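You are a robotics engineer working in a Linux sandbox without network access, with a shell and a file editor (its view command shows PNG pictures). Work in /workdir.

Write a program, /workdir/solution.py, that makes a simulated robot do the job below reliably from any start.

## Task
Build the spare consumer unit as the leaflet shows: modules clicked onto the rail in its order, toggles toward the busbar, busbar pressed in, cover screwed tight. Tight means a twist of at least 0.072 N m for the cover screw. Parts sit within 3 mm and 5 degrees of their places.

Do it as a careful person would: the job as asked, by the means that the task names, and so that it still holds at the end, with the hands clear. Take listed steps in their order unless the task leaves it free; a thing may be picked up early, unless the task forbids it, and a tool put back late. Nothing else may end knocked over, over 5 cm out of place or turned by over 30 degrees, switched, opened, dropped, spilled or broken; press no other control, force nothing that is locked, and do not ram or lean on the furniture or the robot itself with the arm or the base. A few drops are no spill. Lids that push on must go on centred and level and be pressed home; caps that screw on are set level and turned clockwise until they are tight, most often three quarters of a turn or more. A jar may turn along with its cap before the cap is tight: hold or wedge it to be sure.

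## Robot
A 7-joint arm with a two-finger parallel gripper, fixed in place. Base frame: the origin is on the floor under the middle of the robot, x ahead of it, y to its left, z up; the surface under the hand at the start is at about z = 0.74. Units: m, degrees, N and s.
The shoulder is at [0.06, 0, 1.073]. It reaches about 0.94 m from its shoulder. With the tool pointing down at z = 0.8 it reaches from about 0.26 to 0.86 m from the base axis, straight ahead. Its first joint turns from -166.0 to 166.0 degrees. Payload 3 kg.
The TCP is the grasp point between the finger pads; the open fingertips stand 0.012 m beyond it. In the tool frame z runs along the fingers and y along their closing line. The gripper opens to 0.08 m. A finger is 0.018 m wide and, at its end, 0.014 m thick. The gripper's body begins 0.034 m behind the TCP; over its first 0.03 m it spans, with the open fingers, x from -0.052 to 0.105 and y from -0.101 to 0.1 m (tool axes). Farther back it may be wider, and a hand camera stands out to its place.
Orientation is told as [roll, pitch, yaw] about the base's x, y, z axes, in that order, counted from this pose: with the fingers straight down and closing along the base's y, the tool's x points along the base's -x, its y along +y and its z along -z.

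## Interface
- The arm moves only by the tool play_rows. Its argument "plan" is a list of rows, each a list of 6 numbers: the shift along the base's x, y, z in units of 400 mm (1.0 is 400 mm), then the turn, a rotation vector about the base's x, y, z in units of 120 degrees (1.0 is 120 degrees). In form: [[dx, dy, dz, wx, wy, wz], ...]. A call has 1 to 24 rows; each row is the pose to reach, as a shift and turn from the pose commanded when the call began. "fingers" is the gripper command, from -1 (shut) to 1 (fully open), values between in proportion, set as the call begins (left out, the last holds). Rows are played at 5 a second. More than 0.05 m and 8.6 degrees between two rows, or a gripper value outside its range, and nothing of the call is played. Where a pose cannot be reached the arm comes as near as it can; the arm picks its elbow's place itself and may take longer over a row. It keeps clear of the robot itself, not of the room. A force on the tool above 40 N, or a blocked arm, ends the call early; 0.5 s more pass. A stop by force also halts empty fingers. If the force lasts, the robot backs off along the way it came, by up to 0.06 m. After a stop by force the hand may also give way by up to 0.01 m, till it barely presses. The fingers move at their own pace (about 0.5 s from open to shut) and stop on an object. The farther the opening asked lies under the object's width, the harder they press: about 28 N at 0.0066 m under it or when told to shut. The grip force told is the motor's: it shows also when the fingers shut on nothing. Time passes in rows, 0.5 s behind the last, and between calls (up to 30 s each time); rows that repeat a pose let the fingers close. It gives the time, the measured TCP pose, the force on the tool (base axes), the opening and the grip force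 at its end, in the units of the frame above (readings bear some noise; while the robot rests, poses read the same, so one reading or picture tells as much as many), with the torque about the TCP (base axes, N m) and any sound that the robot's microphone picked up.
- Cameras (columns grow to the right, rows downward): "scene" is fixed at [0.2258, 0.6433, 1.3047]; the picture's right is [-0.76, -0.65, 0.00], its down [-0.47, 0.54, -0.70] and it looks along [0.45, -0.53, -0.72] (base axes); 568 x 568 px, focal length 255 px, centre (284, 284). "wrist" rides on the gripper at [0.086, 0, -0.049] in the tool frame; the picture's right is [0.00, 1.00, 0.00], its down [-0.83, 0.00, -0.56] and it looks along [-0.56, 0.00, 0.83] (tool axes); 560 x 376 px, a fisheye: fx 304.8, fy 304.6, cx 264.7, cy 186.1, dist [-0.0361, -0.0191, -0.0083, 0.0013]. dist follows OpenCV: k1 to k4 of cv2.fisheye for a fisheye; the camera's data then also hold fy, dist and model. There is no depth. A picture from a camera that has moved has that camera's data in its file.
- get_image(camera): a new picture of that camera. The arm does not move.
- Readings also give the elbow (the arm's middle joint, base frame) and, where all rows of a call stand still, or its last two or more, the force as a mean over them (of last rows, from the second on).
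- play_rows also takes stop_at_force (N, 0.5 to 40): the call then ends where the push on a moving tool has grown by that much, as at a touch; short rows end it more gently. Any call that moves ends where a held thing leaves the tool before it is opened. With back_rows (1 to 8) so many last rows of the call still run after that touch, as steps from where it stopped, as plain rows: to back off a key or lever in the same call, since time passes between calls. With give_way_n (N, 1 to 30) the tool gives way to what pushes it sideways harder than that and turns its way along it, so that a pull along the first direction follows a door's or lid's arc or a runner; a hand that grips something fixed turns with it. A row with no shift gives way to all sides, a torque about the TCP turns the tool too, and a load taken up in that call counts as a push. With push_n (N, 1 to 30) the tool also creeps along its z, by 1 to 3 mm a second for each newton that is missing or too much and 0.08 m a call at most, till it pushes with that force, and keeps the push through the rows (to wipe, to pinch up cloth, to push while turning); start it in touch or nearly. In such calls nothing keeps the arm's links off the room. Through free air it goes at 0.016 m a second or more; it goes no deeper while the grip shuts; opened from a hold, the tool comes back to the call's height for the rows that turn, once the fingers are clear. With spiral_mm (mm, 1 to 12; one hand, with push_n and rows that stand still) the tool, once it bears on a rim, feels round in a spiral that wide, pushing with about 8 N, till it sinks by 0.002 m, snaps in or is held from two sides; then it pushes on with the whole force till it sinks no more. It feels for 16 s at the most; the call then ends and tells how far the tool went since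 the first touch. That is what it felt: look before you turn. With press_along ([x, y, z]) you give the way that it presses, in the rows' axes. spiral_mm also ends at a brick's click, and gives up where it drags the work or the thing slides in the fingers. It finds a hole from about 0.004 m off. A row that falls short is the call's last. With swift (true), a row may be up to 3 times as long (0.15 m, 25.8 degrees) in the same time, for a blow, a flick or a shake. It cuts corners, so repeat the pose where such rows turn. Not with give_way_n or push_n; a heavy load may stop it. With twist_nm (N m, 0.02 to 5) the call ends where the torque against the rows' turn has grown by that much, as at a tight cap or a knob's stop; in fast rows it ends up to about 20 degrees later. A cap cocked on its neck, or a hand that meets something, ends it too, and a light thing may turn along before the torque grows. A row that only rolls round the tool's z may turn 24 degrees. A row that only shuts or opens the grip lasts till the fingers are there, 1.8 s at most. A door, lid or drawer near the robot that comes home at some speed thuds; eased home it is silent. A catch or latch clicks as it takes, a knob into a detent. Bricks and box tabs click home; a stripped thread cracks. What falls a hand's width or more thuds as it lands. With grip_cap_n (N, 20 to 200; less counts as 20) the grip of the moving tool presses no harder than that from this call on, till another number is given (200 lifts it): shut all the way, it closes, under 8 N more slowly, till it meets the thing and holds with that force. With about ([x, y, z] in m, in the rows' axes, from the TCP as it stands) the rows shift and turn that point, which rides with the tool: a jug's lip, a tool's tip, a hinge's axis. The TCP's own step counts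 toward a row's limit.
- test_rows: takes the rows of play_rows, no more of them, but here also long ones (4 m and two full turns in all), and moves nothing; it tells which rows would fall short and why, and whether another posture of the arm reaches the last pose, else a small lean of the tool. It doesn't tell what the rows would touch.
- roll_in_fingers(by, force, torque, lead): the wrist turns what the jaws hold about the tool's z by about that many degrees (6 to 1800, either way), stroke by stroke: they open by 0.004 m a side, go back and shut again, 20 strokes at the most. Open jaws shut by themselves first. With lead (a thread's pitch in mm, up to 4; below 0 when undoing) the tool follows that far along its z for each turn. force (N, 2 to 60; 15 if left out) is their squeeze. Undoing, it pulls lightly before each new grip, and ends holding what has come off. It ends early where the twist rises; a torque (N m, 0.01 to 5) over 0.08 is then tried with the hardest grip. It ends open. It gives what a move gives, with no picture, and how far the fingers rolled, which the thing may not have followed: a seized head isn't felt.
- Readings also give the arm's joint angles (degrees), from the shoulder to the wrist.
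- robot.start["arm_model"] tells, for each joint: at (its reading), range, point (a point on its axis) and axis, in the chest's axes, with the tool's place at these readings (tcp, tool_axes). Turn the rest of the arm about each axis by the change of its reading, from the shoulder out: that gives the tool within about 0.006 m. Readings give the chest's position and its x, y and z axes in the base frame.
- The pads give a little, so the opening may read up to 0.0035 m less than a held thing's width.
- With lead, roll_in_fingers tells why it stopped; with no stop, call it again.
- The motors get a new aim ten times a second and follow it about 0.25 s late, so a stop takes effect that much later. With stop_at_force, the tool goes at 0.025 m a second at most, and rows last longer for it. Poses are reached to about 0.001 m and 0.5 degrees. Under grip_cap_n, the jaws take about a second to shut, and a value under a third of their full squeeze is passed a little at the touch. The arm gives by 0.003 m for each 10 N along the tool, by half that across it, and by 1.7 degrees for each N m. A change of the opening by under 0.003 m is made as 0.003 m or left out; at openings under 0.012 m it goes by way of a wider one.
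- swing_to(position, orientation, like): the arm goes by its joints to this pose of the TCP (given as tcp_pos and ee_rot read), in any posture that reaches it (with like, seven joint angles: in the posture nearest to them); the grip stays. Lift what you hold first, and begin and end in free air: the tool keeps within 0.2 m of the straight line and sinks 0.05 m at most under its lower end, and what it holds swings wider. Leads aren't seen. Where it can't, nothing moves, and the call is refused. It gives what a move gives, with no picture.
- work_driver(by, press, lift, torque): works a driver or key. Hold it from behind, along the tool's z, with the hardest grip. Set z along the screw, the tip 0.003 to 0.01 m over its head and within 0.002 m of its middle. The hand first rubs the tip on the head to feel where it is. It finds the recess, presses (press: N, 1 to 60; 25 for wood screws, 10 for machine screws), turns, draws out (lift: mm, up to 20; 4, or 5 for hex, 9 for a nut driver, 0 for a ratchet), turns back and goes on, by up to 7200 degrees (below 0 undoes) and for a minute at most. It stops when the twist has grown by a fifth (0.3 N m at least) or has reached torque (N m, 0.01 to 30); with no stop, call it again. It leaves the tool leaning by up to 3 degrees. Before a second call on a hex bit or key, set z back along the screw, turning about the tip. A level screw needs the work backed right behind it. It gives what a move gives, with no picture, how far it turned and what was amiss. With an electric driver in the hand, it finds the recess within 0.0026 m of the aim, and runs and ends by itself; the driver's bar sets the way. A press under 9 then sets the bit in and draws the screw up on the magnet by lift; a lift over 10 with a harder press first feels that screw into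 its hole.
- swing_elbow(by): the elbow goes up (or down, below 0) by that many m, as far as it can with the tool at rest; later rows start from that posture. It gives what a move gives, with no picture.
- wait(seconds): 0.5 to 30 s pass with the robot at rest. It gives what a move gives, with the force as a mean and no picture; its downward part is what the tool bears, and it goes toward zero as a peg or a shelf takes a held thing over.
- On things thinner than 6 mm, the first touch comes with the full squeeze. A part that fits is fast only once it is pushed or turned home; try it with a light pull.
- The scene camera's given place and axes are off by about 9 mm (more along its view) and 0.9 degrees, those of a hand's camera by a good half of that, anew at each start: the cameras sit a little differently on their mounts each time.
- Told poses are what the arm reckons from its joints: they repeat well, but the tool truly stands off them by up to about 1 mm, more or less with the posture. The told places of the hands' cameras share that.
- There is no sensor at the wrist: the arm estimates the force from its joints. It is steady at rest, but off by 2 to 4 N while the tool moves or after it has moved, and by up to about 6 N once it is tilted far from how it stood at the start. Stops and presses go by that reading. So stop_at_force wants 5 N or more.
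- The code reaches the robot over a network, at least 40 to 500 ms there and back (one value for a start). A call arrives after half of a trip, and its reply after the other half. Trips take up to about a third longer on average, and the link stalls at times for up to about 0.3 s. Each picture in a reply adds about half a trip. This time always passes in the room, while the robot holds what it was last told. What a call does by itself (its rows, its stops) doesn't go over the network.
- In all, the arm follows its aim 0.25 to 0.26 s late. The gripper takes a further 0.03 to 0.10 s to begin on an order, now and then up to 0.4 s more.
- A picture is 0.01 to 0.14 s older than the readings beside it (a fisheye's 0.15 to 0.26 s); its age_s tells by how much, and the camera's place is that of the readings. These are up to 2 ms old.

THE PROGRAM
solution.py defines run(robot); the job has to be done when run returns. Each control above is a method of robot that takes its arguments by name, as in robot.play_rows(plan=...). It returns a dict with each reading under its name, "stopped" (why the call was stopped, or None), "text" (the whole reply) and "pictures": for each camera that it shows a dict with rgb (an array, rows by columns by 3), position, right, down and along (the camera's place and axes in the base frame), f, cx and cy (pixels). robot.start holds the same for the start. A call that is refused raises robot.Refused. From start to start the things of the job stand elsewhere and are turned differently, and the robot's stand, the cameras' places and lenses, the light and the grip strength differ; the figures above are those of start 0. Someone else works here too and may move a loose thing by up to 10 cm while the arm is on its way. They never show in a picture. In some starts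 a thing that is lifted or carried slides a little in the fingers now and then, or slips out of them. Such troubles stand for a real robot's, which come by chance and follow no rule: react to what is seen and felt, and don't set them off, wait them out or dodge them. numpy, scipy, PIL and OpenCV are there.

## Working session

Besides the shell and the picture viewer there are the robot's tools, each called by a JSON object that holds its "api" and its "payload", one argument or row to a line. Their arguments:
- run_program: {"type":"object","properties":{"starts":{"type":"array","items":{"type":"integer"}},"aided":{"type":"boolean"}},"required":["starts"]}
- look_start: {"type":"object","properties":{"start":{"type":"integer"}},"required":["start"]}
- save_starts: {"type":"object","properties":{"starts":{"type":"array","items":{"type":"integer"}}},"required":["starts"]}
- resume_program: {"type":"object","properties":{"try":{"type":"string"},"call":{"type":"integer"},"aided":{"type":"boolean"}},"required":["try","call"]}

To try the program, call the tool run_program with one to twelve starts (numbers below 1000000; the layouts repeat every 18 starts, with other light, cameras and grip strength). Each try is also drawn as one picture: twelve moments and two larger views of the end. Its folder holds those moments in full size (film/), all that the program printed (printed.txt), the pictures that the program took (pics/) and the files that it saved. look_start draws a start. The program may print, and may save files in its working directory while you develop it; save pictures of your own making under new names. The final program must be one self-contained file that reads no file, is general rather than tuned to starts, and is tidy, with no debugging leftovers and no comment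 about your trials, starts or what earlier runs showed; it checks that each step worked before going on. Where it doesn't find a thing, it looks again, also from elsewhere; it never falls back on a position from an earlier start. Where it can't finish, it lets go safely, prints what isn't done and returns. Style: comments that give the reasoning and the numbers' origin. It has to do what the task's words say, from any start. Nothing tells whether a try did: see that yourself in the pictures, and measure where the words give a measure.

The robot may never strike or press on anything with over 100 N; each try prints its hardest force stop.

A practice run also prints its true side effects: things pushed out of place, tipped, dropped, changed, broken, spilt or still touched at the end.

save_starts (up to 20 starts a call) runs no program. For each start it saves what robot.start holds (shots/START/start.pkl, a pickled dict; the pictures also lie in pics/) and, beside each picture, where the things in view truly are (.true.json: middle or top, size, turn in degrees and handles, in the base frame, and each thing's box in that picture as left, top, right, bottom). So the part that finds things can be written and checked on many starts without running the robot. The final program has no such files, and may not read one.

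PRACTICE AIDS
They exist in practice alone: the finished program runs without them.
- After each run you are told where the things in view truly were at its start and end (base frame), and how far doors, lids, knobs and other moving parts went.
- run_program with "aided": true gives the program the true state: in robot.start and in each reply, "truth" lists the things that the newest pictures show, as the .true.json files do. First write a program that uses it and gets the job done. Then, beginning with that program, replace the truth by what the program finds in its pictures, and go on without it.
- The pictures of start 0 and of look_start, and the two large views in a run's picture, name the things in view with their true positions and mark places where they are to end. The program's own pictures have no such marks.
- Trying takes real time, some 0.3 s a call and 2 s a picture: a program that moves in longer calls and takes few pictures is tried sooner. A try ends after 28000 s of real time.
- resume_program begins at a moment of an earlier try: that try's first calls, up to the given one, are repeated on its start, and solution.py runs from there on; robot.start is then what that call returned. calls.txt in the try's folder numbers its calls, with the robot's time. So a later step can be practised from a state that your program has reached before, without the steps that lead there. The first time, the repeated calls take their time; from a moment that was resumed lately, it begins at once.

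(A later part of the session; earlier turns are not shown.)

{"api": "run_program", "payload": {
  "starts": [13,3,6,11]
}}

```text
start 13: the program ran to its end; ended at 1300 s after 967 calls; force stops 2, the hardest at 40 N; side effects: none; picture: runs/012_start13/film.png
truly, at the start (base frame, m): front cover middle [0.634, 0.368, 0.778], turned -45.0 degrees; main switch middle [0.25, 0.759, 0.79], turned -45.0 degrees; safety switch middle [0.2, 0.808, 0.79], turned -45.0 degrees; forty amp breaker middle [0.133, 0.692, 0.79], turned -45.0 degrees; thirty-two amp breaker middle [0.299, 0.709, 0.79], turned -45.0 degrees; sixteen amp breaker middle [0.069, 0.755, 0.79], turned -45.0 degrees; sixteen amp breaker middle [0.204, 0.621, 0.79], turned -45.0 degrees; six amp breaker middle [0.168, 0.656, 0.79], turned -45.0 degrees; six amp breaker middle [0.158, 0.851, 0.79], turned -45.0 degrees; blank module middle [0.101, 0.723, 0.786], turned -45.0 degrees; busbar middle [0.317, 0.458, 0.768], turned -45.0 degrees
truly, at the end (base frame, m): front cover middle [0.634, 0.368, 0.778], turned -45.0 degrees; main switch middle [0.48, 0.508, 0.797], turned -44.0 degrees; safety switch middle [0.454, 0.533, 0.797], turned -45.0 degrees; forty amp breaker middle [0.434, 0.552, 0.797], turned -44.0 degrees; thirty-two amp breaker middle [0.422, 0.564, 0.797], turned -45.0 degrees; sixteen amp breaker middle [0.396, 0.589, 0.796], turned -45.0 degrees; sixteen amp breaker middle [0.402, 0.571, 0.799], turned -44.0 degrees; six amp breaker middle [0.383, 0.602, 0.796], turned -45.0 degrees; six amp breaker middle [0.371, 0.614, 0.796], turned -45.0 degrees; blank module middle [0.357, 0.627, 0.793], turned -45.0 degrees; busbar middle [0.671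, 0.132, 0.744], turned 45.0 degrees; cover screw middle [0.483, 0.379, 0.755], turned -11.0 degrees; cover screw middle [0.555, 0.224, 0.755], turned 10.0 degrees; cross screwdriver middle [0.551, 0.275, 0.767], turned -45.0 degrees
truly, parts that move: bench leaf turns from 0 (shut) to 90 (open) degrees: -0 at the start, -0 to -0 on the way, -0 at the end
TROUBLE stopped in row 2: the force on the tool passed its limit at 40 N (the readings are from after the stop); the commanded pose is now the measured one
9 mounted cpu 73 clock 1300.3
MB 316

start 3: the program ran to its end; ended at 45 s after 100 calls; force stops 0; side effects: none; picture: runs/012_start3/film.png
truly, at the start (base frame, m): front cover middle [0.674, -0.136, 0.778], turned 167.0 degrees; main switch middle [0.687, 0.458, 0.77], turned -6.0 degrees; safety switch middle [0.613, 0.53, 0.79], turned -90.0 degrees; forty amp breaker middle [0.483, 0.495, 0.79], turned -90.0 degrees; thirty-two amp breaker middle [0.613, 0.39, 0.79], turned -90.0 degrees; sixteen amp breaker middle [0.483, 0.585, 0.79], turned -90.0 degrees; sixteen amp breaker middle [0.483, 0.395, 0.79], turned -90.0 degrees; six amp breaker middle [0.483, 0.445, 0.79], turned -90.0 degrees; six amp breaker middle [0.613, 0.59, 0.79], turned -90.0 degrees; blank module middle [0.407, 0.516, 0.761], turned 144.0 degrees; busbar middle [0.435, 0.29, 0.756], turned 66.0 degrees; cover screw middle [0.483, 0.143, 0.756], turned 19.0 degrees; cover screw middle [0.435, -0.127, 0.756], turned 139.0 degrees; cross screwdriver middle [0.483, -0.095, 0.767], turned -90.0 degrees
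truly, at the end (base frame, m): front cover middle [0.674, -0.136, 0.778], turned 167.0 degrees; main switch middle [0.687, 0.458, 0.77], turned -6.0 degrees; safety switch middle [0.613, 0.53, 0.79], turned -90.0 degrees; forty amp breaker middle [0.483, 0.495, 0.79], turned -90.0 degrees; thirty-two amp breaker middle [0.613, 0.39, 0.79], turned -90.0 degrees; sixteen amp breaker middle [0.483, 0.585, 0.79], turned -90.0 degrees; sixteen amp breaker middle [0.483, 0.395, 0.79], turned -90.0 degrees; six amp breaker middle [0.483, 0.445, 0.79], turned -90.0 degrees; six amp breaker middle [0.613, 0.59, 0.79], turned -90.0 degrees; blank module middle [0.407, 0.516, 0.761], turned 144.0 degrees; busbar middle [0.435, 0.29, 0.756], turned 66.0 degrees; cover screw middle [0.483, 0.143, 0.756], turned 19.0 degrees; cover screw middle [0.435, -0.127, 0.756], turned 139.0 degrees; consumer unit base middle [0.598, 0.2, 0.787], turned -90.0 degrees; consumer unit board middle [0.548, 0.2, 0.754], turned -90.0 degrees; consumer unit leaflet middle [0.85, 0.2, 0.873], turned -90.0 degrees
TROUBLE the arm has no room to look
0 mounted cpu 3 clock 33.1
MB 188

start 6: the program ran to its end; ended at 54 s after 104 calls; force stops 0; side effects: none; picture: runs/012_start6/film.png
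truly, at the start (base frame, m): front cover middle [0.374, -0.561, 0.778], turned -54.0 degrees; main switch middle [0.759, -0.108, 0.79], turned -135.0 degrees; safety switch middle [0.808, -0.058, 0.79], turned -135.0 degrees; forty amp breaker middle [0.692, 0.009, 0.79], turned -135.0 degrees; thirty-two amp breaker middle [0.709, -0.157, 0.79], turned -135.0 degrees; sixteen amp breaker middle [0.755, 0.072, 0.79], turned -135.0 degrees; sixteen amp breaker middle [0.621, -0.062, 0.79], turned -135.0 degrees; six amp breaker middle [0.656, -0.027, 0.79], turned -135.0 degrees; six amp breaker middle [0.851, -0.016, 0.79], turned -135.0 degrees; blank module middle [0.723, 0.041, 0.786], turned -135.0 degrees; busbar middle [0.543, -0.138, 0.756], turned 66.0 degrees; cover screw middle [0.501, -0.493, 0.749], turned -29.0 degrees
truly, at the end (base frame, m): front cover middle [0.374, -0.561, 0.778], turned -54.0 degrees; main switch middle [0.759, -0.108, 0.79], turned -135.0 degrees; forty amp breaker middle [0.692, 0.009, 0.79], turned -135.0 degrees; thirty-two amp breaker middle [0.709, -0.157, 0.79], turned -135.0 degrees; sixteen amp breaker middle [0.621, -0.062, 0.79], turned -135.0 degrees; six amp breaker middle [0.656, -0.027, 0.79], turned -135.0 degrees; busbar middle [0.543, -0.138, 0.756], turned 66.0 degrees; cover screw middle [0.501, -0.493, 0.749], turned -29.0 degrees; consumer unit base middle [0.564, -0.281, 0.787], turned -135.0 degrees; consumer unit board middle [0.529, -0.246, 0.754], turned -135.0 degrees; consumer unit leaflet middle [0.733, -0.451, 0.873], turned -135.0 degrees; cross screwdriver middle [0.275, -0.409, 0.767], turned -135.0 degrees
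TROUBLE the arm has no room to look
0 mounted cpu 5 clock 42.1
MB 187

start 11: the program ran to its end; ended at 1504 s after 1040 calls; force stops 0; side effects: none; picture: runs/012_start11/film.png
truly, at the start (base frame, m): front cover middle [0.598, 0.332, 0.778], turned -45.0 degrees; main switch middle [0.262, 0.763, 0.77], turned 51.0 degrees; safety switch middle [0.171, 0.727, 0.77], turned 51.0 degrees; forty amp breaker middle [0.098, 0.656, 0.79], turned -45.0 degrees; thirty-two amp breaker middle [0.264, 0.674, 0.79], turned -45.0 degrees; sixteen amp breaker middle [0.034, 0.72, 0.79], turned -45.0 degrees; sixteen amp breaker middle [0.168, 0.585, 0.79], turned -45.0 degrees; six amp breaker middle [0.133, 0.621, 0.79], turned -45.0 degrees; six amp breaker middle [0.122, 0.815, 0.79], turned -45.0 degrees; blank module middle [0.066, 0.688, 0.786], turned -45.0 degrees; busbar middle [0.314, 0.309, 0.754], turned -14.0 degrees
truly, at the end (base frame, m): front cover middle [0.388, 0.529, 0.814], turned 135.0 degrees; main switch middle [0.445, 0.473, 0.797], turned -45.0 degrees; safety switch middle [0.42, 0.498, 0.797], turned -45.0 degrees; forty amp breaker middle [0.401, 0.517, 0.796], turned -45.0 degrees; thirty-two amp breaker middle [0.388, 0.53, 0.796], turned -45.0 degrees; sixteen amp breaker middle [0.363, 0.556, 0.796], turned -46.0 degrees; sixteen amp breaker middle [0.375, 0.543, 0.796], turned -45.0 degrees; six amp breaker middle [0.35, 0.568, 0.797], turned -45.0 degrees; six amp breaker middle [0.337, 0.581, 0.796], turned -45.0 degrees; blank module middle [0.324, 0.594, 0.793], turned -45.0 degrees; cover screw middle [0.236, 0.434, 0.755], turned 168.0 degrees; cover screw middle [0.457, 0.167, 0.743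], turned -96.0 degrees; consumer unit base middle [0.388, 0.53, 0.787], turned -45.0 degrees; consumer unit board middle [0.352, 0.494, 0.754], turned -45.0 degrees; consumer unit leaflet middle [0.578, 0.656, 0.873], turned -43.0 degrees; cross screwdriver middle [0.515, 0.24, 0.767], turned -45.0 degrees
truly, parts that move: bench leaf turns from 0 (shut) to 90 (open) degrees: -0 at the start, -0 to -0 on the way, -0 at the end
11 mounted cpu 114 clock 1503.3
MB 311
```

```bash
cd /workdir; cat runs/012_start3/log.txt | cut -c1-330 | tail -20; echo; cat runs/012_start6/log.txt | cut -c1-330 | tail -8
```

```text
[33s v8]     test (-75.4,-356.2,215.3) y30 p24 would fall short: row 2, 3, 4, 5, 6, 7, 8 (row 2: joint 7 at its end (1 is at the shoulder); short by 0.052 m and 16.0 degrees; another posture of the arm reaches the last pose) [-47.0, 61.0, 82.0, 114.0, -64.0, 69.0, -209.0]
[33s v8]     test (-75.4,-356.2,215.3) y30 p24 would fall short: row 2, 3, 4, 5, 6, 7, 8 (row 2: joint 7 at its end (1 is at the shoulder); short by 0.05 m and 16.0 degrees; another posture of the arm reaches the last pose) [-47.0, 61.0, 82.0, 114.0, -64.0, 69.0, -209.0]
[33s v8]     test (-75.4,-356.2,215.3) y30 p24 would fall short: row 2, 3, 4, 5, 6, 7, 8 (row 2: joint 7 at its end (1 is at the shoulder); short by 0.049 m and 15.0 degrees; another posture of the arm reaches the last pose) [-47.0, 61.0, 82.0, 114.0, -64.0, 69.0, -209.0]
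[33s v8]     test (-75.4,-356.2,215.3) y30 p24 would fall short: row 2, 3, 4, 5, 6, 7, 8 (row 2: joint 7 at its end (1 is at the shoulder); short by 0.047 m and 15.0 degrees; another posture of the arm reaches the last pose) [-47.0, 61.0, 82.0, 114.0, -64.0, 69.0, -209.0]
[33s v8] travel TROUBLE the arm has no clear way there
[33s v8]     test (-77.5,-365.4,215.3) y-75 p24 would fall short: row 11, 12, 13, 14, 15, 16, 17, 18, 19, 20 (row 11: joint 2, 7 at its end (1 is at the shoulder); short by 0.013 m and 178.0 degrees; another posture of the arm reaches the last pose [-47.0, 61.0, 82.0, 114.0, -64.0, 69.0, -209.0]
[33s v8]     test (-77.5,-365.4,215.3) y-75 p24 would fall short: row 11, 12, 13, 14, 15, 16, 17, 18, 19, 20 (row 11: joint 2, 7 at its end (1 is at the shoulder); short by 0.013 m and 178.0 degrees; another posture of the arm reaches the last pose [-47.0, 61.0, 82.0, 114.0, -64.0, 69.0, -209.0]
[33s v8]     test (-77.5,-365.4,215.3) y-75 p24 would fall short: row 11, 12, 13, 14, 15, 16, 17, 18, 19, 20 (row 11: joint 2, 7 at its end (1 is at the shoulder); short by 0.013 m and 178.0 degrees; another posture of the arm reaches the last pose [-47.0, 61.0, 82.0, 114.0, -64.0, 69.0, -209.0]
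[33s v8]     test (-77.5,-365.4,215.3) y-75 p24 would fall short: row 11, 12, 13, 14, 15, 16, 17, 18, 19, 20 (row 11: joint 2, 7 at its end (1 is at the shoulder); short by 0.013 m and 178.0 degrees; another posture of the arm reaches the last pose [-47.0, 61.0, 82.0, 114.0, -64.0, 69.0, -209.0]
[33s v8]     test (-77.5,-365.4,215.3) y-75 p24 would fall short: row 11, 12, 13, 14, 15, 16, 17, 18, 19, 20 (row 11: joint 2, 7 at its end (1 is at the shoulder); short by 0.013 m and 177.0 degrees; another posture of the arm reaches the last pose [-47.0, 61.0, 82.0, 114.0, -64.0, 69.0, -209.0]
[33s v8]     test (-77.5,-365.4,215.3) y-75 p24 would fall short: row 11, 12, 13, 14, 15, 16, 17, 18, 19, 20 (row 11: joint 2, 7 at its end (1 is at the shoulder); short by 0.013 m and 176.0 degrees; another posture of the arm reaches the last pose [-47.0, 61.0, 82.0, 114.0, -64.0, 69.0, -209.0]
[33s v8]     test (-77.5,-365.4,215.3) y-75 p24 would fall short: row 11, 12, 13, 14, 15, 16, 17, 18, 19, 20 (row 11: joint 2, 7 at its end (1 is at the shoulder); short by 0.013 m and 173.0 degrees; another posture of the arm reaches the last pose [-47.0, 61.0, 82.0, 114.0, -64.0, 69.0, -209.0]
[33s v8]     test (-77.5,-365.4,215.3) y-75 p24 would fall short: row 2, 3, 4, 5 (row 2: joint 2, 7 at its end (1 is at the shoulder); short by 0.078 m and 5.0 degrees; another posture of the arm reaches the last pose) [-47.0, 61.0, 82.0, 114.0, -64.0, 69.0, -209.0]
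[33s v8]     test (-77.5,-365.4,215.3) y-75 p24 would fall short: row 2, 3, 4, 5 (row 2: joint 2, 7 at its end (1 is at the shoulder); short by 0.078 m and 5.0 degrees; another posture of the arm reaches the last pose) [-47.0, 61.0, 82.0, 114.0, -64.0, 69.0, -209.0]
[33s v8]     test (-77.5,-365.4,215.3) y-75 p24 would fall short: row 2, 3, 4, 5 (row 2: joint 2, 7 at its end (1 is at the shoulder); short by 0.077 m and 5.0 degrees; another posture of the arm reaches the last pose) [-47.0, 61.0, 82.0, 114.0, -64.0, 69.0, -209.0]
[33s v8]     test (-77.5,-365.4,215.3) y-75 p24 would fall short: row 2, 3, 4, 5 (row 2: joint 2, 7 at its end (1 is at the shoulder); short by 0.07 m and 5.0 degrees; another posture of the arm reaches the last pose) [-47.0, 61.0, 82.0, 114.0, -64.0, 69.0, -209.0]
[33s v8]     test (-77.5,-365.4,215.3) y-75 p24 would fall short: row 2, 3, 4, 5 (row 2: joint 2, 7 at its end (1 is at the shoulder); short by 0.068 m and 5.0 degrees; another posture of the arm reaches the last pose) [-47.0, 61.0, 82.0, 114.0, -64.0, 69.0, -209.0]
[33s v8]     test (-77.5,-365.4,215.3) y-75 p24 would fall short: row 2, 3, 4, 5 (row 2: joint 2, 7 at its end (1 is at the shoulder); short by 0.057 m and 4.0 degrees; another posture of the arm reaches the last pose) [-47.0, 61.0, 82.0, 114.0, -64.0, 69.0, -209.0]
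[33s v8]     test (-77.5,-365.4,215.3) y-75 p24 would fall short: row 2, 3, 4, 5 (row 2: joint 2, 7 at its end (1 is at the shoulder); short by 0.043 m and 3.0 degrees; another posture of the arm reaches the last pose) [-47.0, 61.0, 82.0, 114.0, -64.0, 69.0, -209.0]
[33s v8] travel TROUBLE the arm has no clear way there

[42s v10]     test (-78.2,-365.3,215.3) y-75 p24 would fall short: row 2, 3, 4, 5 (row 2: joint 2, 7 at its end (1 is at the shoulder); short by 0.124 m and 8.0 degrees; another posture of the arm reaches the last pose) [-97.0, 83.0, 93.0, 113.0, -80.0, 86.0, -209.0]
[42s v10]     test (-78.2,-365.3,215.3) y-75 p24 would fall short: row 2, 3, 4, 5 (row 2: joint 2, 7 at its end (1 is at the shoulder); short by 0.124 m and 8.0 degrees; another posture of the arm reaches the last pose) [-97.0, 83.0, 93.0, 113.0, -80.0, 86.0, -209.0]
[42s v10]     test (-78.2,-365.3,215.3) y-75 p24 would fall short: row 2, 3, 4, 5 (row 2: joint 2, 7 at its end (1 is at the shoulder); short by 0.124 m and 8.0 degrees; another posture of the arm reaches the last pose) [-97.0, 83.0, 93.0, 113.0, -80.0, 86.0, -209.0]
[42s v10]     test (-78.2,-365.3,215.3) y-75 p24 would fall short: row 2, 3, 4, 5 (row 2: joint 2, 7 at its end (1 is at the shoulder); short by 0.121 m and 8.0 degrees; another posture of the arm reaches the last pose) [-97.0, 83.0, 93.0, 113.0, -80.0, 86.0, -209.0]
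[42s v10]     test (-78.2,-365.3,215.3) y-75 p24 would fall short: row 2, 3, 4, 5 (row 2: joint 2, 7 at its end (1 is at the shoulder); short by 0.115 m and 8.0 degrees; another posture of the arm reaches the last pose) [-97.0, 83.0, 93.0, 113.0, -80.0, 86.0, -209.0]
[42s v10]     test (-78.2,-365.3,215.3) y-75 p24 would fall short: row 2, 3, 4, 5 (row 2: joint 2, 7 at its end (1 is at the shoulder); short by 0.114 m and 7.0 degrees; another posture of the arm reaches the last pose) [-97.0, 83.0, 93.0, 113.0, -80.0, 86.0, -209.0]
[42s v10]     test (-78.2,-365.3,215.3) y-75 p24 would fall short: row 2, 3, 4, 5 (row 2: joint 2, 7 at its end (1 is at the shoulder); short by 0.101 m and 7.0 degrees; another posture of the arm reaches the last pose) [-97.0, 83.0, 93.0, 113.0, -80.0, 86.0, -209.0]
[42s v10] travel TROUBLE the arm has no clear way there
```

```bash
cd /workdir; grep -v -E "find |sighting|measure" runs/012_start13/log.txt | cut -c1-260 | awk 'NR>1' | sed -n '1,400p' | grep -n "" | sed -n '40,200p'
```

```text
40:[27s v7]     test (-32.2,19.3,172.2) y-30 p4 would fall short: row 7, 8, 9, 10, 11 (row 7: joint 2, 7 at its end (1 is at the shoulder); short by 0.001 m and 10.0 degrees; another posture of the arm reaches the last pose) [38.0, 24.0, 23.0, 113.0, -48.0, 36.0,
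41:[27s v7]     test (-32.2,19.3,172.2) y-30 p4 would fall short: row 7, 8, 9, 10, 11 (row 7: joint 7 at its end (1 is at the shoulder); short by 0.001 m and 10.0 degrees; another posture of the arm reaches the last pose) [38.0, 24.0, 23.0, 113.0, -48.0, 36.0, -1
42:[27s v7]     test (-32.2,19.3,172.2) y-30 p4 would fall short: row 7, 8, 9, 10, 11 (row 7: joint 2, 7 at its end (1 is at the shoulder); short by 0.002 m and 9.0 degrees; another posture of the arm reaches the last pose) [38.0, 24.0, 23.0, 113.0, -48.0, 36.0, 
43:[27s v7]     test (-32.2,19.3,172.2) y-30 p4 would fall short: row 7, 8, 9, 10, 11 (row 7: joint 7 at its end (1 is at the shoulder); short by 0.001 m and 10.0 degrees; another posture of the arm reaches the last pose) [38.0, 24.0, 23.0, 113.0, -48.0, 36.0, -1
44:[27s v7] travel TROUBLE the arm has no clear way there
45:[84s v19] mount [-1.   3.6  2.4  3.  -0.4 -3.2] base [0.4235 0.563  0.753 ] 44.96 leaflet (131.7,-68.1,-7.0) up[-0.5, -0.0, 0.87] yaw3.2 specks [[-90.0, -169.0, 4.0], [-150.0, -330.0, 4.0], [-144.0, 414.0, 4.0], [-28.0, 267.0, 4.0], [-28.0, 330.0, 4.0], [-28.0
46:[118s v20] move main switch (14.9,260.0,37.6) up[0.0, -0.0, 1.0] yaw-0.1 (15.0,262.0,58.4) y90 p0 -> (0.0,-81.0,44.2) up[0.0, 0.0, 1.0] yaw0.0 (0.0,-79.0,64.9) y90 p-0 w45 cost 0.0 FINAL
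47:[127s v21]   feel False (15.4,262.8,58.8) y90 p-0 F [-0.9  0.2  0.1]
48:[134s v22] take True w 0.0449
49:[138s v23] inspect 0.61 slid 0.8 [ 0.  0. -0.] [0. 0. 0.]
50:[143s v23]   feel False (0.8,-77.9,20.1) up[0.01, -0.01, 1.0] yaw0.3 F [-1.  -0.4  1.2]
51:[149s v23]   feel True (0.5,-80.6,7.8) up[-0.0, -0.0, 1.0] yaw0.1 F [ 0.  -0.8  2.5]
52:[154s v23]     ! heard: snap F [ 1.  -1.6 17.9] w 0.0449 q 
53:[156s v23]   press True (1.0,-81.1,6.7) up[0.0, 0.0, 1.0] yaw0.1 F [3.9 1.7 1.3]
54:[159s v23] MOUNTED main switch
55:[163s v24] move safety switch (14.9,330.0,37.6) up[0.0, 0.0, 1.0] yaw-0.1 (14.9,332.0,60.0) y90 p-12 -> (0.0,-45.0,44.2) up[0.0, 0.0, 1.0] yaw0.0 (0.0,-43.0,66.5) y90 p-12 w45 cost 1.7 FINAL
56:[171s v25]   feel False (14.7,332.9,60.3) y90 p-12 F [-2.   0.   3.4]
57:[178s v26] take True w 0.0449
58:[183s v27] inspect 0.55 slid 0.3 [-0.  0. -0.] [0. 0. 0.]
59:[187s v27]   feel False (0.1,-42.0,20.1) up[-0.0, 0.0, 1.0] yaw0.1 F [-0.2  0.   0.8]
60:[193s v27]   feel True (0.7,-44.0,7.3) up[-0.01, 0.0, 1.0] yaw0.1 F [-2.1 -0.6  1.3]
61:[199s v27]     ! heard: snap F [-1.9 -2.6 20.1] w 0.0449 q 
62:[200s v27]   press True (0.5,-44.2,6.3) up[-0.0, -0.0, 1.0] yaw0.0 F [-0.7  0.6  1.4]
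63:[203s v27] MOUNTED safety switch
64:[207s v28] move green breaker (-114.9,295.2,37.6) up[-0.0, -0.0, 1.0] yaw-0.1 (-114.9,297.2,58.4) y90 p0 -> (0.0,-18.0,44.2) up[0.0, 0.0, 1.0] yaw0.0 (0.0,-16.0,64.9) y90 p-0 w45 cost 0.0 FINAL
65:[216s v29]   feel False (-114.5,297.2,58.7) y90 p-0 F [-0.3 -0.9  1.7]
66:[222s v30] take True w 0.0448
67:[226s v31] inspect 0.64 slid 0.9 [-0.  0.  0.] [0. 0. 0.]
68:[231s v31]   feel False (0.9,-15.3,20.5) up[0.0, 0.0, 1.0] yaw0.1 F [-0.7  0.2  1.6]
69:[237s v31]   feel True (1.0,-17.3,8.0) up[-0.0, 0.0, 1.0] yaw0.1 F [-0.7 -0.2  2.7]
70:[242s v31]     ! heard: snap F [-0.9 -3.2 19.2] w 0.0448 q 
71:[244s v31]   press True (0.9,-17.6,6.6) up[0.0, 0.0, 1.0] yaw0.1 F [-1.8 -0.9  2.1]
72:[247s v31] MOUNTED green breaker
73:[251s v32] move red breaker (15.2,190.1,37.6) up[-0.0, -0.0, 1.0] yaw0.0 (15.2,192.1,58.4) y90 p0 -> (0.0,-0.0,44.2) up[0.0, 0.0, 1.0] yaw0.0 (0.0,2.0,64.9) y90 p-0 w45 cost 0.0 FINAL
74:[260s v33]   feel False (15.1,191.8,57.8) y90 p-0 F [-1.2 -0.8  3.3]
75:[267s v34] take True w 0.0448
76:[270s v35] inspect 0.67 slid 0.6 [0. 0. 0.] [0. 0. 0.]
77:[275s v35]   feel False (0.7,2.8,20.3) up[-0.0, 0.0, 1.0] yaw-0.1 F [-0.7 -0.1  1.1]
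78:[281s v35]   feel True (0.7,0.4,7.8) up[-0.0, -0.0, 1.0] yaw-0.2 F [ 0.2 -0.9  3.2]
79:[287s v35]     ! heard: snap F [ 1.  -3.9 16.4] w 0.0448 q 
80:[288s v35]   press True (0.8,-0.2,6.4) up[0.0, 0.0, 1.0] yaw-0.2 F [ 0.5 -1.9  0.4]
81:[291s v35] MOUNTED red breaker
82:[295s v36] move blue breaker (-115.0,195.2,37.6) up[0.0, -0.0, 1.0] yaw-0.1 (-115.0,197.2,58.4) y90 p0 -> (0.0,18.0,44.2) up[0.0, 0.0, 1.0] yaw0.0 (0.0,20.0,64.9) y90 p-0 w45 cost 0.0 FINAL
83:[304s v37]   feel False (-114.5,196.7,59.0) y90 p-0 F [-1.9 -0.6  1.7]
84:[310s v38] take True w 0.0448
85:[313s v39] inspect 0.66 slid 0.9 [0. 0. 0.] [0. 0. 0.]
86:[318s v39]   feel False (0.9,21.7,20.7) up[0.0, 0.0, 1.0] yaw0.1 F [-0.9  0.3  1.9]
87:[323s v39]   feel True (0.7,18.9,7.8) up[0.0, -0.0, 1.0] yaw-0.2 F [-1.9  0.1  2.2]
88:[329s v39]     ! heard: snap F [-1.  -1.1 18.2] w 0.0448 q 
89:[330s v39]   press True (0.6,18.5,6.8) up[-0.0, -0.0, 1.0] yaw-0.1 F [-1.2  0.1  2.8]
90:[333s v39] MOUNTED blue breaker
91:[337s v40] move blue breaker (-114.9,385.1,37.6) up[-0.0, -0.0, 1.0] yaw-0.1 (-114.9,387.1,58.4) y90 p0 -> (0.0,36.0,44.2) up[0.0, 0.0, 1.0] yaw0.0 (0.0,38.0,64.9) y90 p-0 w45 cost 0.0 FINAL
92:[346s v41]   feel False (-115.1,387.5,58.6) y90 p0 F [-0.4 -1.1  1.8]
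93:[352s v42] take True w 0.0448
94:[357s v43] inspect 0.7 slid 1.0 [0. 0. 0.] [0. 0. 0.]
95:[362s v43]   feel False (0.9,39.8,21.0) up[-0.0, -0.0, 1.0] yaw0.1 F [-1.9  0.4  1.8]
96:[368s v43]   feel True (0.7,36.7,7.9) up[-0.0, -0.0, 1.0] yaw0.1 F [-1.  -0.7  1.8]
97:[373s v43]     ! heard: snap F [ 0.4 -2.  19.6] w 0.0448 q 
98:[374s v43]   press True (0.9,36.0,6.4) up[0.0, -0.0, 1.0] yaw0.1 F [ 1.  -0.7  2.4]
99:[377s v43] MOUNTED blue breaker
100:[381s v44] move yellow breaker (-115.1,245.2,37.6) up[0.0, -0.0, 1.0] yaw0.0 (-115.1,247.2,58.4) y90 p0 -> (0.0,54.0,44.2) up[0.0, 0.0, 1.0] yaw0.0 (0.0,56.0,64.9) y90 p-0 w45 cost 0.0 FINAL
101:[390s v45]   feel False (-114.7,246.9,58.1) y90 p-0 F [-2.8 -0.7  2.5]
102:[394s v46] take True w 0.0448
103:[398s v47] inspect 0.71 slid 0.9 [0. 0. 0.] [0. 0. 0.]
104:[403s v47]   feel False (1.4,57.2,20.3) up[0.01, -0.0, 1.0] yaw-0.1 F [-1.6 -0.1  1.5]
105:[408s v47]   feel True (0.8,54.7,7.4) up[0.0, 0.0, 1.0] yaw0.2 F [ 0.1 -1.5  2.7]
106:[414s v47]     ! heard: snap F [ 1.  -3.4 18.7] w 0.0448 q 
107:[415s v47]     ! heard: pop F [-0.5  0.1  1.4] w 0.0448 q [38.6, 46.9, 27.2, 93.1, -27.2, 46.5, -57.3]
108:[415s v47]   press True (1.3,55.2,6.7) up[0.0, 0.0, 1.0] yaw-0.4 F [-0.5  0.1  1.4]
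109:[416s v47]     ! heard: snap F [-0.27 -0.02  2.14] w 0.0568 q 
110:[425s v47]   feel True (9.4,54.5,86.2) y90 p-0 F [-1.  -0.2  2.3]
111:[432s v47]     ! heard: pop F [-1.9 -1.9 25.5] w 0.0 q [38.2, 45.8, 27.7, 91.7, -26.6, 48.6, -58.5]
112:[436s v47]   press False (9.5,54.5,86.1) y90 p-0 F [-1.4 -0.4  2. ]
113:[437s v47]     ! heard: snap F [-2.4 -1.3  1.7] w 0.0 q 
114:[444s v47]   feel True (10.1,36.8,86.0) y90 p0 F [-2.5 -0.8  3.3]
115:[454s v47]   press False (10.0,36.8,86.1) y90 p0 F [-2.7 -1.7  4.2]
116:[461s v47]     ! heard: pop F [ 0.5 -0.3  1.3] w 0.0 q [34.9, 44.3, 27.6, 94.1, -26.2, 48.1, -61.4]
117:[461s v47]   feel True (9.8,17.6,86.2) y90 p0 F [ 0.5 -0.3  1.3]
118:[462s v47]     ! heard: snap F [-1.6 -2.6  8.2] w 0.0 q 
119:[463s v47]   press True (9.7,18.0,86.2) y90 p0 F [0.  0.2 0.9]
120:[471s v47]   feel True (10.0,-0.1,86.2) y90 p0 F [-0.7 -1.   3.2]
121:[481s v47]   press False (9.9,-0.1,86.2) y90 p0 F [-2.4 -2.   3.2]
122:[489s v47]   feel True (9.9,-18.5,86.2) y90 p-0 F [-2.4 -0.8  2.1]
123:[499s v47]   press False (9.9,-18.4,86.2) y90 p0 F [-1.9 -0.4  2.5]
124:[506s v47]   feel True (9.9,-44.4,86.4) y90 p0 F [-0.3 -0.4  2.4]
125:[516s v47]   press False (9.8,-44.3,86.4) y90 p0 F [-1.  -1.   2.4]
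126:[524s v47]   feel True (10.2,-80.7,86.3) y90 p0 F [-1.9 -0.7  1.6]
127:[535s v47]   press False (10.1,-80.7,86.3) y90 p0 F [-2.1 -1.5  2.2]
128:[537s v47] MOUNTED yellow breaker
129:[541s v48] move yellow breaker (15.2,390.4,36.7) up[0.0, 0.01, 1.0] yaw0.3 (15.1,390.3,55.1) y-180 p35 -> (-20.0,210.0,37.6) up[0.0, -0.0, 1.0] yaw90.0 (-20.0,210.0,56.0) y-90 p35 w17 cost 5.0 
130:[546s v48]     test (15.1,390.3,105.1) y-180 p35 would fall short: row 3, 4, 5, 6, 7, 8 (row 3: the arm is stretched; short by 0.006 m and 7.0 degrees; another posture of the arm reaches the last pose) [71.0, 52.0, 20.0, 65.0, -20.0, 58.0, 13.0]
131:[546s v48]     test (15.1,390.3,105.1) y-180 p35 would fall short: row 3, 4, 5, 6, 7, 8, 9 (row 3: the arm is stretched; short by 0.006 m and 7.0 degrees; another posture of the arm reaches the last pose) [71.0, 52.0, 20.0, 65.0, -20.0, 58.0, 13.0]
132:[546s v48]     test (15.1,390.3,105.1) y-180 p35 would fall short: row 3, 4, 5, 6, 7, 8 (row 3: the arm is stretched; short by 0.006 m and 8.0 degrees; another posture of the arm reaches the last pose) [71.0, 52.0, 20.0, 65.0, -20.0, 58.0, 13.0]
133:[546s v48]     test (15.1,390.3,105.1) y-180 p35 would fall short: row 3, 4, 5, 6, 7, 8, 9 (row 3: the arm is stretched; short by 0.005 m and 8.0 degrees; another posture of the arm reaches the last pose) [71.0, 52.0, 20.0, 65.0, -20.0, 58.0, 13.0]
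134:[546s v48]     test (15.1,390.3,105.1) y-180 p35 would fall short: row 3, 4, 5, 6, 7, 8, 9 (row 3: the arm is stretched; short by 0.006 m and 9.0 degrees; another posture of the arm reaches the last pose) [71.0, 52.0, 20.0, 65.0, -20.0, 58.0, 13.0]
135:[546s v48]     test (15.1,390.3,105.1) y-180 p35 would fall short: row 3, 4, 5, 6, 7, 8, 9 (row 3: the arm is stretched; short by 0.008 m and 14.0 degrees; another posture of the arm reaches the last pose) [71.0, 52.0, 20.0, 65.0, -20.0, 58.0, 13.0]
136:[546s v48]     test (15.1,390.3,105.1) y-180 p35 would fall short: row 2, 3, 4, 5, 6, 7, 8, 9, 10 (row 2: the arm is stretched; short by 0.004 m and 6.0 degrees; another posture of the arm reaches the last pose) [71.0, 52.0, 20.0, 65.0, -20.0, 58.0, 13.0]
137:[546s v48]     test (15.1,390.3,105.1) y-180 p35 would fall short: row 4, 5, 6, 7, 9, 10, 11 (row 4: the arm is stretched; short by 0.008 m and 16.0 degrees; another posture of the arm reaches the last pose) [71.0, 52.0, 20.0, 65.0, -20.0, 58.0, 13.0]
138:[546s v48]     test (15.1,390.3,105.1) y-180 p35 would fall short: row 4, 5, 6, 7, 9, 10, 11, 12, 13 (row 4: the arm is stretched; short by 0.008 m and 16.0 degrees; another posture of the arm reaches the last pose) [71.0, 52.0, 20.0, 65.0, -20.0, 58.0, 13.0]
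139:[546s v48]     test (15.1,390.3,105.1) y-180 p35 would fall short: row 4, 5, 6, 7, 9, 10, 11 (row 4: the arm is stretched; short by 0.008 m and 16.0 degrees; another posture of the arm reaches the last pose) [71.0, 52.0, 20.0, 65.0, -20.0, 58.0, 13.0]
140:[546s v48]     test (15.1,390.3,105.1) y-180 p35 would fall short: row 4, 5, 6, 7, 9, 10, 11 (row 4: the arm is stretched; short by 0.007 m and 16.0 degrees; another posture of the arm reaches the last pose) [71.0, 52.0, 20.0, 65.0, -20.0, 58.0, 13.0]
141:[546s v48]     test (15.1,390.3,105.1) y-180 p35 would fall short: row 4, 5, 6, 7, 9, 10, 11, 12, 13 (row 4: the arm is stretched; short by 0.008 m and 20.0 degrees; another posture of the arm reaches the last pose) [71.0, 52.0, 20.0, 65.0, -20.0, 58.0, 13.0]
142:[546s v48]     test (15.1,390.3,105.1) y-180 p35 would fall short: row 3, 4, 5, 6, 7, 9, 10, 11, 12, 13 (row 3: the arm is stretched; short by 0.005 m and 6.0 degrees; another posture of the arm reaches the last pose) [71.0, 52.0, 20.0, 65.0, -20.0, 58.0, 13.0
143:[546s v48]     test (15.1,390.3,105.1) y-180 p35 would fall short: row 2, 3, 4, 5, 6, 7, 8, 9, 10, 11, 12, 13 (row 2: the arm is stretched; short by 0.002 m and 3.0 degrees; another posture of the arm reaches the last pose) [71.0, 52.0, 20.0, 65.0, -20.0, 58.0
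144:[546s v48] travel TROUBLE the arm has no clear way there
145:[546s v48] take TROUBLE the arm has no clear way there
146:[546s v48] mount_module TROUBLE the arm has no clear way there
147:[550s v48] freed
148:[552s v49] move yellow breaker (15.2,390.4,36.7) up[0.0, 0.01, 1.0] yaw0.3 (15.1,390.3,55.1) y0 p-35 -> (-80.0,230.0,37.7) up[0.0, -0.0, 1.0] yaw60.0 (-80.0,230.0,56.0) y60 p-35 w17 cost 5.0 
149:[563s v50]   feel False (15.7,390.1,56.2) y0 p-35 F [-1.8  0.   2.7]
150:[570s v51] take True w 0.0173
151:[573s v52] inspect 0.75 slid 1.3 [0. 0. 0.] [0. 0. 0.]
152:[578s v52]   feel True (-80.5,230.5,-0.3) up[0.0, -0.0, 1.0] yaw59.8 F [-2.5  0.6  4.2]
153:[584s v53] move yellow breaker (-80.6,230.5,37.4) up[0.0, -0.0, 1.0] yaw59.8 (-82.4,231.6,58.1) y150 p0 -> (0.0,72.0,44.2) up[0.0, 0.0, 1.0] yaw0.0 (0.0,74.0,64.9) y90 p-0 w45 cost 0.0 FINAL
154:[595s v54]   feel False (-82.4,231.6,58.5) y150 p0 F [-2.1  0.   2.3]
155:[602s v55] take True w 0.0448
156:[606s v56] inspect 0.68 slid 0.7 [-0.  0. -0.] [0. 0. 0.]
157:[611s v56]   feel False (1.3,75.0,20.9) up[0.01, -0.0, 1.0] yaw-0.1 F [-1.5 -0.4  1.9]
158:[616s v56]   feel True (1.0,72.9,7.4) up[-0.0, 0.0, 1.0] yaw0.1 F [-0.6 -0.2  1.8]
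159:[622s v56]     ! heard: snap F [-1.2 -0.5 17.8] w 0.0448 q 
160:[623s v56]   press True (1.2,72.9,6.5) up[-0.0, -0.0, 1.0] yaw0.0 F [-1.1  4.5  0.8]
161:[627s v56] MOUNTED yellow breaker
162:[630s v57] move blank module (-114.8,340.3,34.0) up[-0.0, 0.0, 1.0] yaw1.1 (-114.8,342.3,58.4) y91 p-0 -> (0.0,90.0,40.5) up[0.0, 0.0, 1.0] yaw0.0 (0.0,92.0,64.9) y90 p-0 w45 cost 0.0 FINAL
163:[639s v58]   feel False (-114.5,342.5,58.6) y90 p-0 F [-1.7 -0.9  2.2]
164:[646s v59] take True w 0.0445
165:[650s v60] inspect 0.81 slid 0.3 [-0.  0. -0.] [0. 0. 0.]
166:[655s v60]   feel False (1.3,93.4,20.4) up[0.0, -0.0, 1.0] yaw-0.2 F [-1.2 -0.9  3.5]
167:[660s v60]   feel True (0.5,90.5,7.8) up[-0.01, -0.0, 1.0] yaw-0.1 F [-2.9 -0.4  3.1]
168:[666s v60]     ! heard: snap F [-1.3 -2.5 20.1] w 0.0445 q 
169:[667s v60]     ! heard: pop F [-2.2 -0.7  2.6] w 0.0445 q [33.1, 53.8, 39.4, 88.4, -39.7, 52.9, -49.6]
170:[667s v60]   press True (0.9,90.8,6.5) up[-0.01, -0.0, 1.0] yaw0.4 F [-2.2 -0.7  2.6]
171:[668s v60]     ! heard: snap F [-2.28 -0.53  2.63] w 0.0565 q 
172:[677s v60]   feel True (9.9,89.9,86.2) y90 p-0 F [-1.9 -0.1  2.5]
173:[688s v60]   press False (9.9,89.7,86.3) y90 p0 F [-2.3 -0.9  2.5]
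174:[696s v60]   feel True (10.4,72.5,86.2) y90 p0 F [ 0.4 -2.1  2.9]
175:[706s v60]   press False (9.9,72.4,86.2) y90 p0 F [-1.4 -0.3  3.1]
176:[714s v60]   feel True (10.0,53.8,86.0) y90 p0 F [-1.5 -0.3  3.3]
177:[722s v60]   press False (10.1,53.9,86.0) y90 p0 F [-2.5  0.3  4.3]
178:[730s v60]   feel True (10.6,35.9,85.9) y90 p-0 F [-2.2 -1.3  1.9]
179:[740s v60]   press False (9.8,35.8,86.1) y90 p-0 F [-2.9 -1.   2.5]
180:[747s v60]   feel False (10.1,18.4,86.0) y90 p0 F [-0.3 -2.4  5.6]
181:[747s v60] mount_module TROUBLE the fingers found nothing to press on
182:[749s v60]     ! heard: pop F [0.08 0.08 7.56] w 0.0566 q [27.0, 48.2, 37.9, 92.9, -36.0, 51.7, -56.0]
183:[751s v60] freed
184:[755s v61] move blank module (0.0,90.0,40.5) up[0.0, 0.0, 1.0] yaw0.0 (0.0,92.0,66.5) y-90 p12 -> (0.0,90.0,40.5) up[0.0, 0.0, 1.0] yaw0.0 (0.0,92.0,66.5) y-90 p12 w45 cost 0.1 FINAL
185:[766s v62]   feel False (-1.7,92.6,66.9) y-89 p12 F [-1.9  0.8  3.1]
186:[772s v63]     ! heard: pop F [-1.3  0.   1.5] w 0.0445 q [50.3, 40.7, 14.4, 95.6, 3.7, 41.8, 102.1]
187:[772s v63] take True w 0.0445
188:[775s v64] inspect 0.73 slid 0.9 [0. 0. 0.] [0. 0. 0.]
189:[780s v64]   feel False (1.2,92.9,20.9) up[0.01, -0.0, 1.0] yaw-0.1 F [-1.8 -1.9  2.2]
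190:[783s v64]     ! heard: pop F [-2.5 -0.2  1.2] w 0.0445 q [51.2, 42.6, 13.4, 94.7, 3.9, 40.5, 103.1]
191:[785s v64]     ! heard: snap F [-0.9 -0.2  4.6] w 0.0445 q 
192:[785s v64]   feel True (1.0,90.3,12.0) up[0.0, 0.0, 1.0] yaw-0.1 F [-0.9 -0.2  4.6]
193:[788s v64]   feel True (1.4,90.3,11.9) up[-0.0, -0.0, 1.0] yaw0.3 F [-2.8  0.8  3.6]
194:[794s v64]   feel True (-0.3,90.5,11.2) up[0.01, 0.0, 1.0] yaw0.3 F [-3.2  0.2  1.8]
195:[799s v64]   feel True (2.6,90.4,11.7) up[0.0, -0.0, 1.0] yaw0.1 F [-3.   0.   1.3]
196:[803s v64]     ! heard: pop, pop F [-5.8  1.8  2. ] w 0.0445 q [51.2, 42.5, 13.3, 95.1, 4.3, 39.9, 102.3]
197:[805s v64]     ! heard: snap, snap F [-4.4  0.1  2.9] w 0.0445 q 
198:[805s v64]   feel True (1.4,90.2,11.7) up[-0.0, 0.0, 1.0] yaw0.1 F [-4.4  0.1  2.9]
199:[810s v64]   feel True (0.5,92.0,17.4) up[-0.01, 0.0, 1.0] yaw-0.1 F [-0.6  0.5  2.1]
200:[816s v64]   feel True (-0.5,89.9,10.6) up[-0.0, -0.01, 1.0] yaw0.1 F [-3.  -1.3  3.2]
```

```bash
cd /workdir; grep -v -E "find |sighting|measure|    test" runs/012_start13/log.txt | cut -c1-230 | awk -F'[][s ]' '$2>816' | head -70
```

```text
[821s v64]   feel True (1.8,89.8,11.7) up[-0.0, -0.01, 1.0] yaw0.1 F [-1.1 -1.8  2.4]
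[827s v64]   feel True (-1.5,90.6,8.2) up[-0.01, 0.0, 1.0] yaw0.1 F [-2.8  0.   2.9]
[833s v64]     ! heard: snap F [-5.4 -2.7 19.7] w 0.0445 q 
[834s v64]   press True (-2.0,90.9,6.8) up[-0.0, 0.0, 1.0] yaw0.1 F [-1.6  0.6  2.5]
[849s v64]   feel True (10.2,89.8,86.2) y90 p-0 F [-1.9 -0.7  2.8]
[859s v64]   press False (10.0,90.3,86.3) y90 p-0 F [-1.6 -0.6  2.8]
[867s v64]   feel True (9.9,72.6,85.9) y90 p0 F [-3.2 -0.7  3.2]
[877s v64]   press False (10.0,72.6,85.9) y90 p-0 F [-3.2  0.   2.2]
[885s v64]   feel True (10.2,55.2,86.0) y90 p0 F [-1.5 -0.8  1.7]
[896s v64]   press False (9.8,54.9,86.1) y90 p0 F [-3.1 -1.9  2.7]
[903s v64]   feel True (9.9,37.0,85.9) y90 p0 F [-2.5 -0.2  1.7]
[915s v64]   press False (9.7,36.9,86.0) y90 p-0 F [-1.8 -0.7  3.8]
[922s v64]   feel True (9.8,18.6,86.0) y90 p-0 F [-2.   0.1  2.9]
[932s v64]   press False (9.8,18.6,86.0) y90 p0 F [-2.   1.4  3.2]
[940s v64]   feel True (9.2,0.8,86.0) y90 p-0 F [-3.  -1.6  3.5]
[950s v64]   press False (9.3,0.7,86.1) y90 p-0 F [-1.8 -0.6  3.1]
[958s v64]   feel True (10.1,-17.2,86.0) y90 p0 F [-1.6  0.3  4.1]
[967s v64]   press False (10.1,-17.2,86.0) y90 p0 F [-1.8  0.7  3.5]
[975s v64]   feel True (9.7,-44.6,86.0) y90 p0 F [-1.4 -0.9  2.4]
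[985s v64]   press False (9.7,-44.6,86.1) y90 p-0 F [-1.1 -0.6  2.5]
[992s v64]   feel True (9.9,-80.5,86.1) y90 p0 F [-1.4 -0.3  3.7]
[1001s v64]   press False (9.7,-80.5,86.2) y90 p0 F [-1.8 -1.2  4.1]
[1003s v64] MOUNTED blank module
[1010s v66] move busbar (-149.1,0.4,15.3) up[-0.02, -0.01, 1.0] yaw-0.2 (-148.7,0.6,31.9) y-0 p1 -> (-35.5,9.0,54.7) up[0.0, 0.0, 1.0] yaw0.0 (-35.5,9.0,71.4) y0 p-0 w28 cost 1.0 FINAL
[1018s v67]   feel False (-150.4,1.1,33.0) y-0 p0 F [-1.6 -1.7  1.3]
[1024s v68] take True w 0.0271
[1027s v69] inspect 0.82 slid 0.7 [0. 0. 0.] [0. 0. 0.]
[1032s v69]     ! stops so far: 1, the hardest at 40 N F [-1.8  0.   0.8] w 0.0271 q [38.0, 24.9, 20.9, 129.9, -17.7, 29.6, 28.2]
[1033s v69]     ! stops so far: 1, the hardest at 40 N F [-0.9  1.   2.1] w 0.0271 q [38.6, 25.2, 20.4, 129.7, -18.5, 29.7, 29.0]
[1036s v69]     ! stops so far: 1, the hardest at 40 N F [0.1 0.1 1.4] w 0.0271 q [39.0, 28.1, 19.6, 128.8, -19.3, 28.1, 29.0]
[1036s v69]   feel True (-149.0,0.9,11.2) up[-0.03, -0.01, 1.0] yaw0.0 F [0.1 0.1 1.4]
[1037s v69]     ! stops so far: 1, the hardest at 40 N F [-0.99 -0.36  2.88] w 0.0401 q [39.5, 27.9, 19.3, 129.0, -19.8, 28.0, 29.6]
[1038s v69]     ! stops so far: 1, the hardest at 40 N F [-1.9  0.1  1.2] w 0.0401 q [36.8, 21.0, 22.9, 130.2, -15.1, 33.4, 26.4]
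[1040s v69]     ! stops so far: 1, the hardest at 40 N F [-1.9 -0.3  1.8] w 0.0401 q [34.8, 14.5, 25.6, 130.3, -10.1, 39.1, 22.9]
[1040s v69] freed
[1042s v69]     ! stops so far: 1, the hardest at 40 N F [-0.73 -0.82  0.2 ] w 0.0401 q [33.7, 17.4, 27.8, 118.3, -7.1, 62.8, 10.7]
[1042s v70] gone ['busbar']
[1045s v70]     ! stops so far: 1, the hardest at 40 N F [-1.82 -0.14  0.93] w 0.0401 q [32.5, 11.1, 28.6, 122.7, 1.0, 68.7, 16.1]
[1048s v71]     ! stops so far: 1, the hardest at 40 N F [-1.51  0.48  1.28] w 0.0401 q [27.2, 9.9, 21.4, 125.3, 19.4, 57.3, 51.2]
[1052s v72]     ! stops so far: 1, the hardest at 40 N F [-1.69  0.05  0.96] w 0.0401 q [34.4, 26.1, 26.7, 101.9, -5.2, 76.3, 18.3]
[1056s v73]     ! stops so far: 1, the hardest at 40 N F [-0.55 -0.7   1.22] w 0.0401 q [38.5, 20.6, 36.0, 112.4, -27.9, 70.9, -26.7]
[1062s v74]     ! stops so far: 1, the hardest at 40 N F [-2.39 -0.29  1.83] w 0.0401 q [34.4, 25.8, 27.0, 109.8, -11.1, 63.7, 11.7]
[1062s v75] move busbar (-107.7,0.6,4.2) up[-1.0, -0.0, -0.0] yaw-89.9 (-122.2,0.6,15.8) y-180 p45 -> (-35.5,9.0,54.7) up[0.0, 0.0, 1.0] yaw0.0 (-47.1,9.0,69.1) y0 p-45 w28 cost 7.4 FINAL
[1064s v75]     ! stops so far: 1, the hardest at 40 N F [-2.81 -0.07  1.99] w 0.0401 q [34.4, 25.8, 27.0, 109.8, -11.1, 63.7, 11.7]
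[1072s v75]     ! stops so far: 1, the hardest at 40 N F [-3.22 -0.07  4.42] w 0.0401 q [33.4, 26.8, 24.3, 129.7, -142.7, 25.1, -35.1]
[1072s v75]     posture [33.0, 27.0, 24.0, 130.0, -143.0, 25.0, -35.0]
[1073s v76]     ! stops so far: 1, the hardest at 40 N F [-1.4 -0.2  5.7] w 0.0401 q [33.4, 28.2, 24.4, 129.4, -143.5, 26.1, -34.6]
[1076s v76]     ! stops so far: 1, the hardest at 40 N F [-3.4 -0.8  4.6] w 0.0401 q [33.5, 34.7, 24.4, 127.6, -148.0, 30.8, -31.9]
[1076s v76]   feel False (-121.7,0.7,15.4) y-180 p45 F [-3.4 -0.8  4.6]
[1077s v76]     ! stops so far: 1, the hardest at 40 N F [-2.6 -2.   3.6] w 0.0401 q [33.6, 34.4, 24.2, 127.6, -147.3, 30.1, -32.6]
[1078s v76]     ! stops so far: 1, the hardest at 40 N F [-2.7 -1.5  3.4] w 0.0401 q [33.6, 34.7, 24.3, 127.7, -147.5, 30.9, -32.0]
[1079s v76]     ! stops so far: 1, the hardest at 40 N F [-2.6 -1.2  3.6] w 0.0401 q [33.4, 34.6, 24.4, 127.7, -148.0, 30.5, -32.0]
[1080s v76]     ! stops so far: 1, the hardest at 40 N F [-2.87 -1.28  4.12] w 0.0267 q [33.5, 34.6, 24.4, 127.7, -148.0, 30.6, -32.0]
[1082s v77]     ! stops so far: 1, the hardest at 40 N F [-1.8 -0.9  5. ] w 0.0267 q [33.2, 30.0, 24.7, 129.0, -145.2, 27.5, -33.5]
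[1082s v77] take True w 0.0267
[1091s v77]     ! stops so far: 1, the hardest at 40 N F [-4.1 -1.6  4.4] w 0.0267 q [69.1, 33.3, -0.9, 129.2, 34.5, -29.3, -13.5]
[1091s v78] inspect 0.79 slid 1.4 [-0.  0. -0.] [0. 0. 0.]
[1093s v78]     ! stops so far: 1, the hardest at 40 N F [-4.  -6.1 37.8] w 0.0268 q [66.9, 36.0, 1.0, 128.6, 31.6, -33.2, -11.2]
[1093s v78] move TROUBLE the arm fell 18 mm and 2 degrees short
[1093s v78] mount_busbar TROUBLE the arm fell 18 mm and 2 degrees short
[1098s v78]     ! stops so far: 1, the hardest at 40 N F [-3.   1.1  1.4] w 0.0268 q [87.5, 66.7, -23.4, 62.3, 59.0, 91.4, 37.1]
[1098s v78] move TROUBLE the arm fell 18 mm and 2 degrees short
[1098s v78] travel TROUBLE the arm fell 18 mm and 2 degrees short
[1100s v78]     ! stops so far: 1, the hardest at 40 N F [-1.5  0.2  2.6] w 0.0268 q [87.0, 68.2, -22.7, 61.2, 58.9, 90.8, 37.0]
[1100s v78]   feel True (-152.5,306.3,5.3) up[-1.0, 0.01, -0.03] yaw60.1 F [-1.5  0.2  2.6]
[1102s v78]     ! stops so far: 1, the hardest at 40 N F [-1.74  0.71  1.81] w 0.0398 q [87.0, 68.2, -22.7, 61.2, 58.9, 90.8, 37.0]
[1103s v78]     ! stops so far: 1, the hardest at 40 N F [-1.5  0.8  1.5] w 0.0398 q [87.5, 62.1, -22.9, 64.9, 57.2, 92.6, 38.3]
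[1105s v78]     ! stops so far: 1, the hardest at 40 N F [-0.9  0.9 -0.1] w 0.0398 q [88.9, 55.3, -25.2, 67.0, 56.5, 97.0, 41.1]
[1105s v78] freed
[1109s v78]     ! stops so far: 1, the hardest at 40 N F [-1.   -0.29  1.04] w 0.0398 q [107.7, 47.4, -31.9, 76.6, 23.5, 79.2, -7.3]
```

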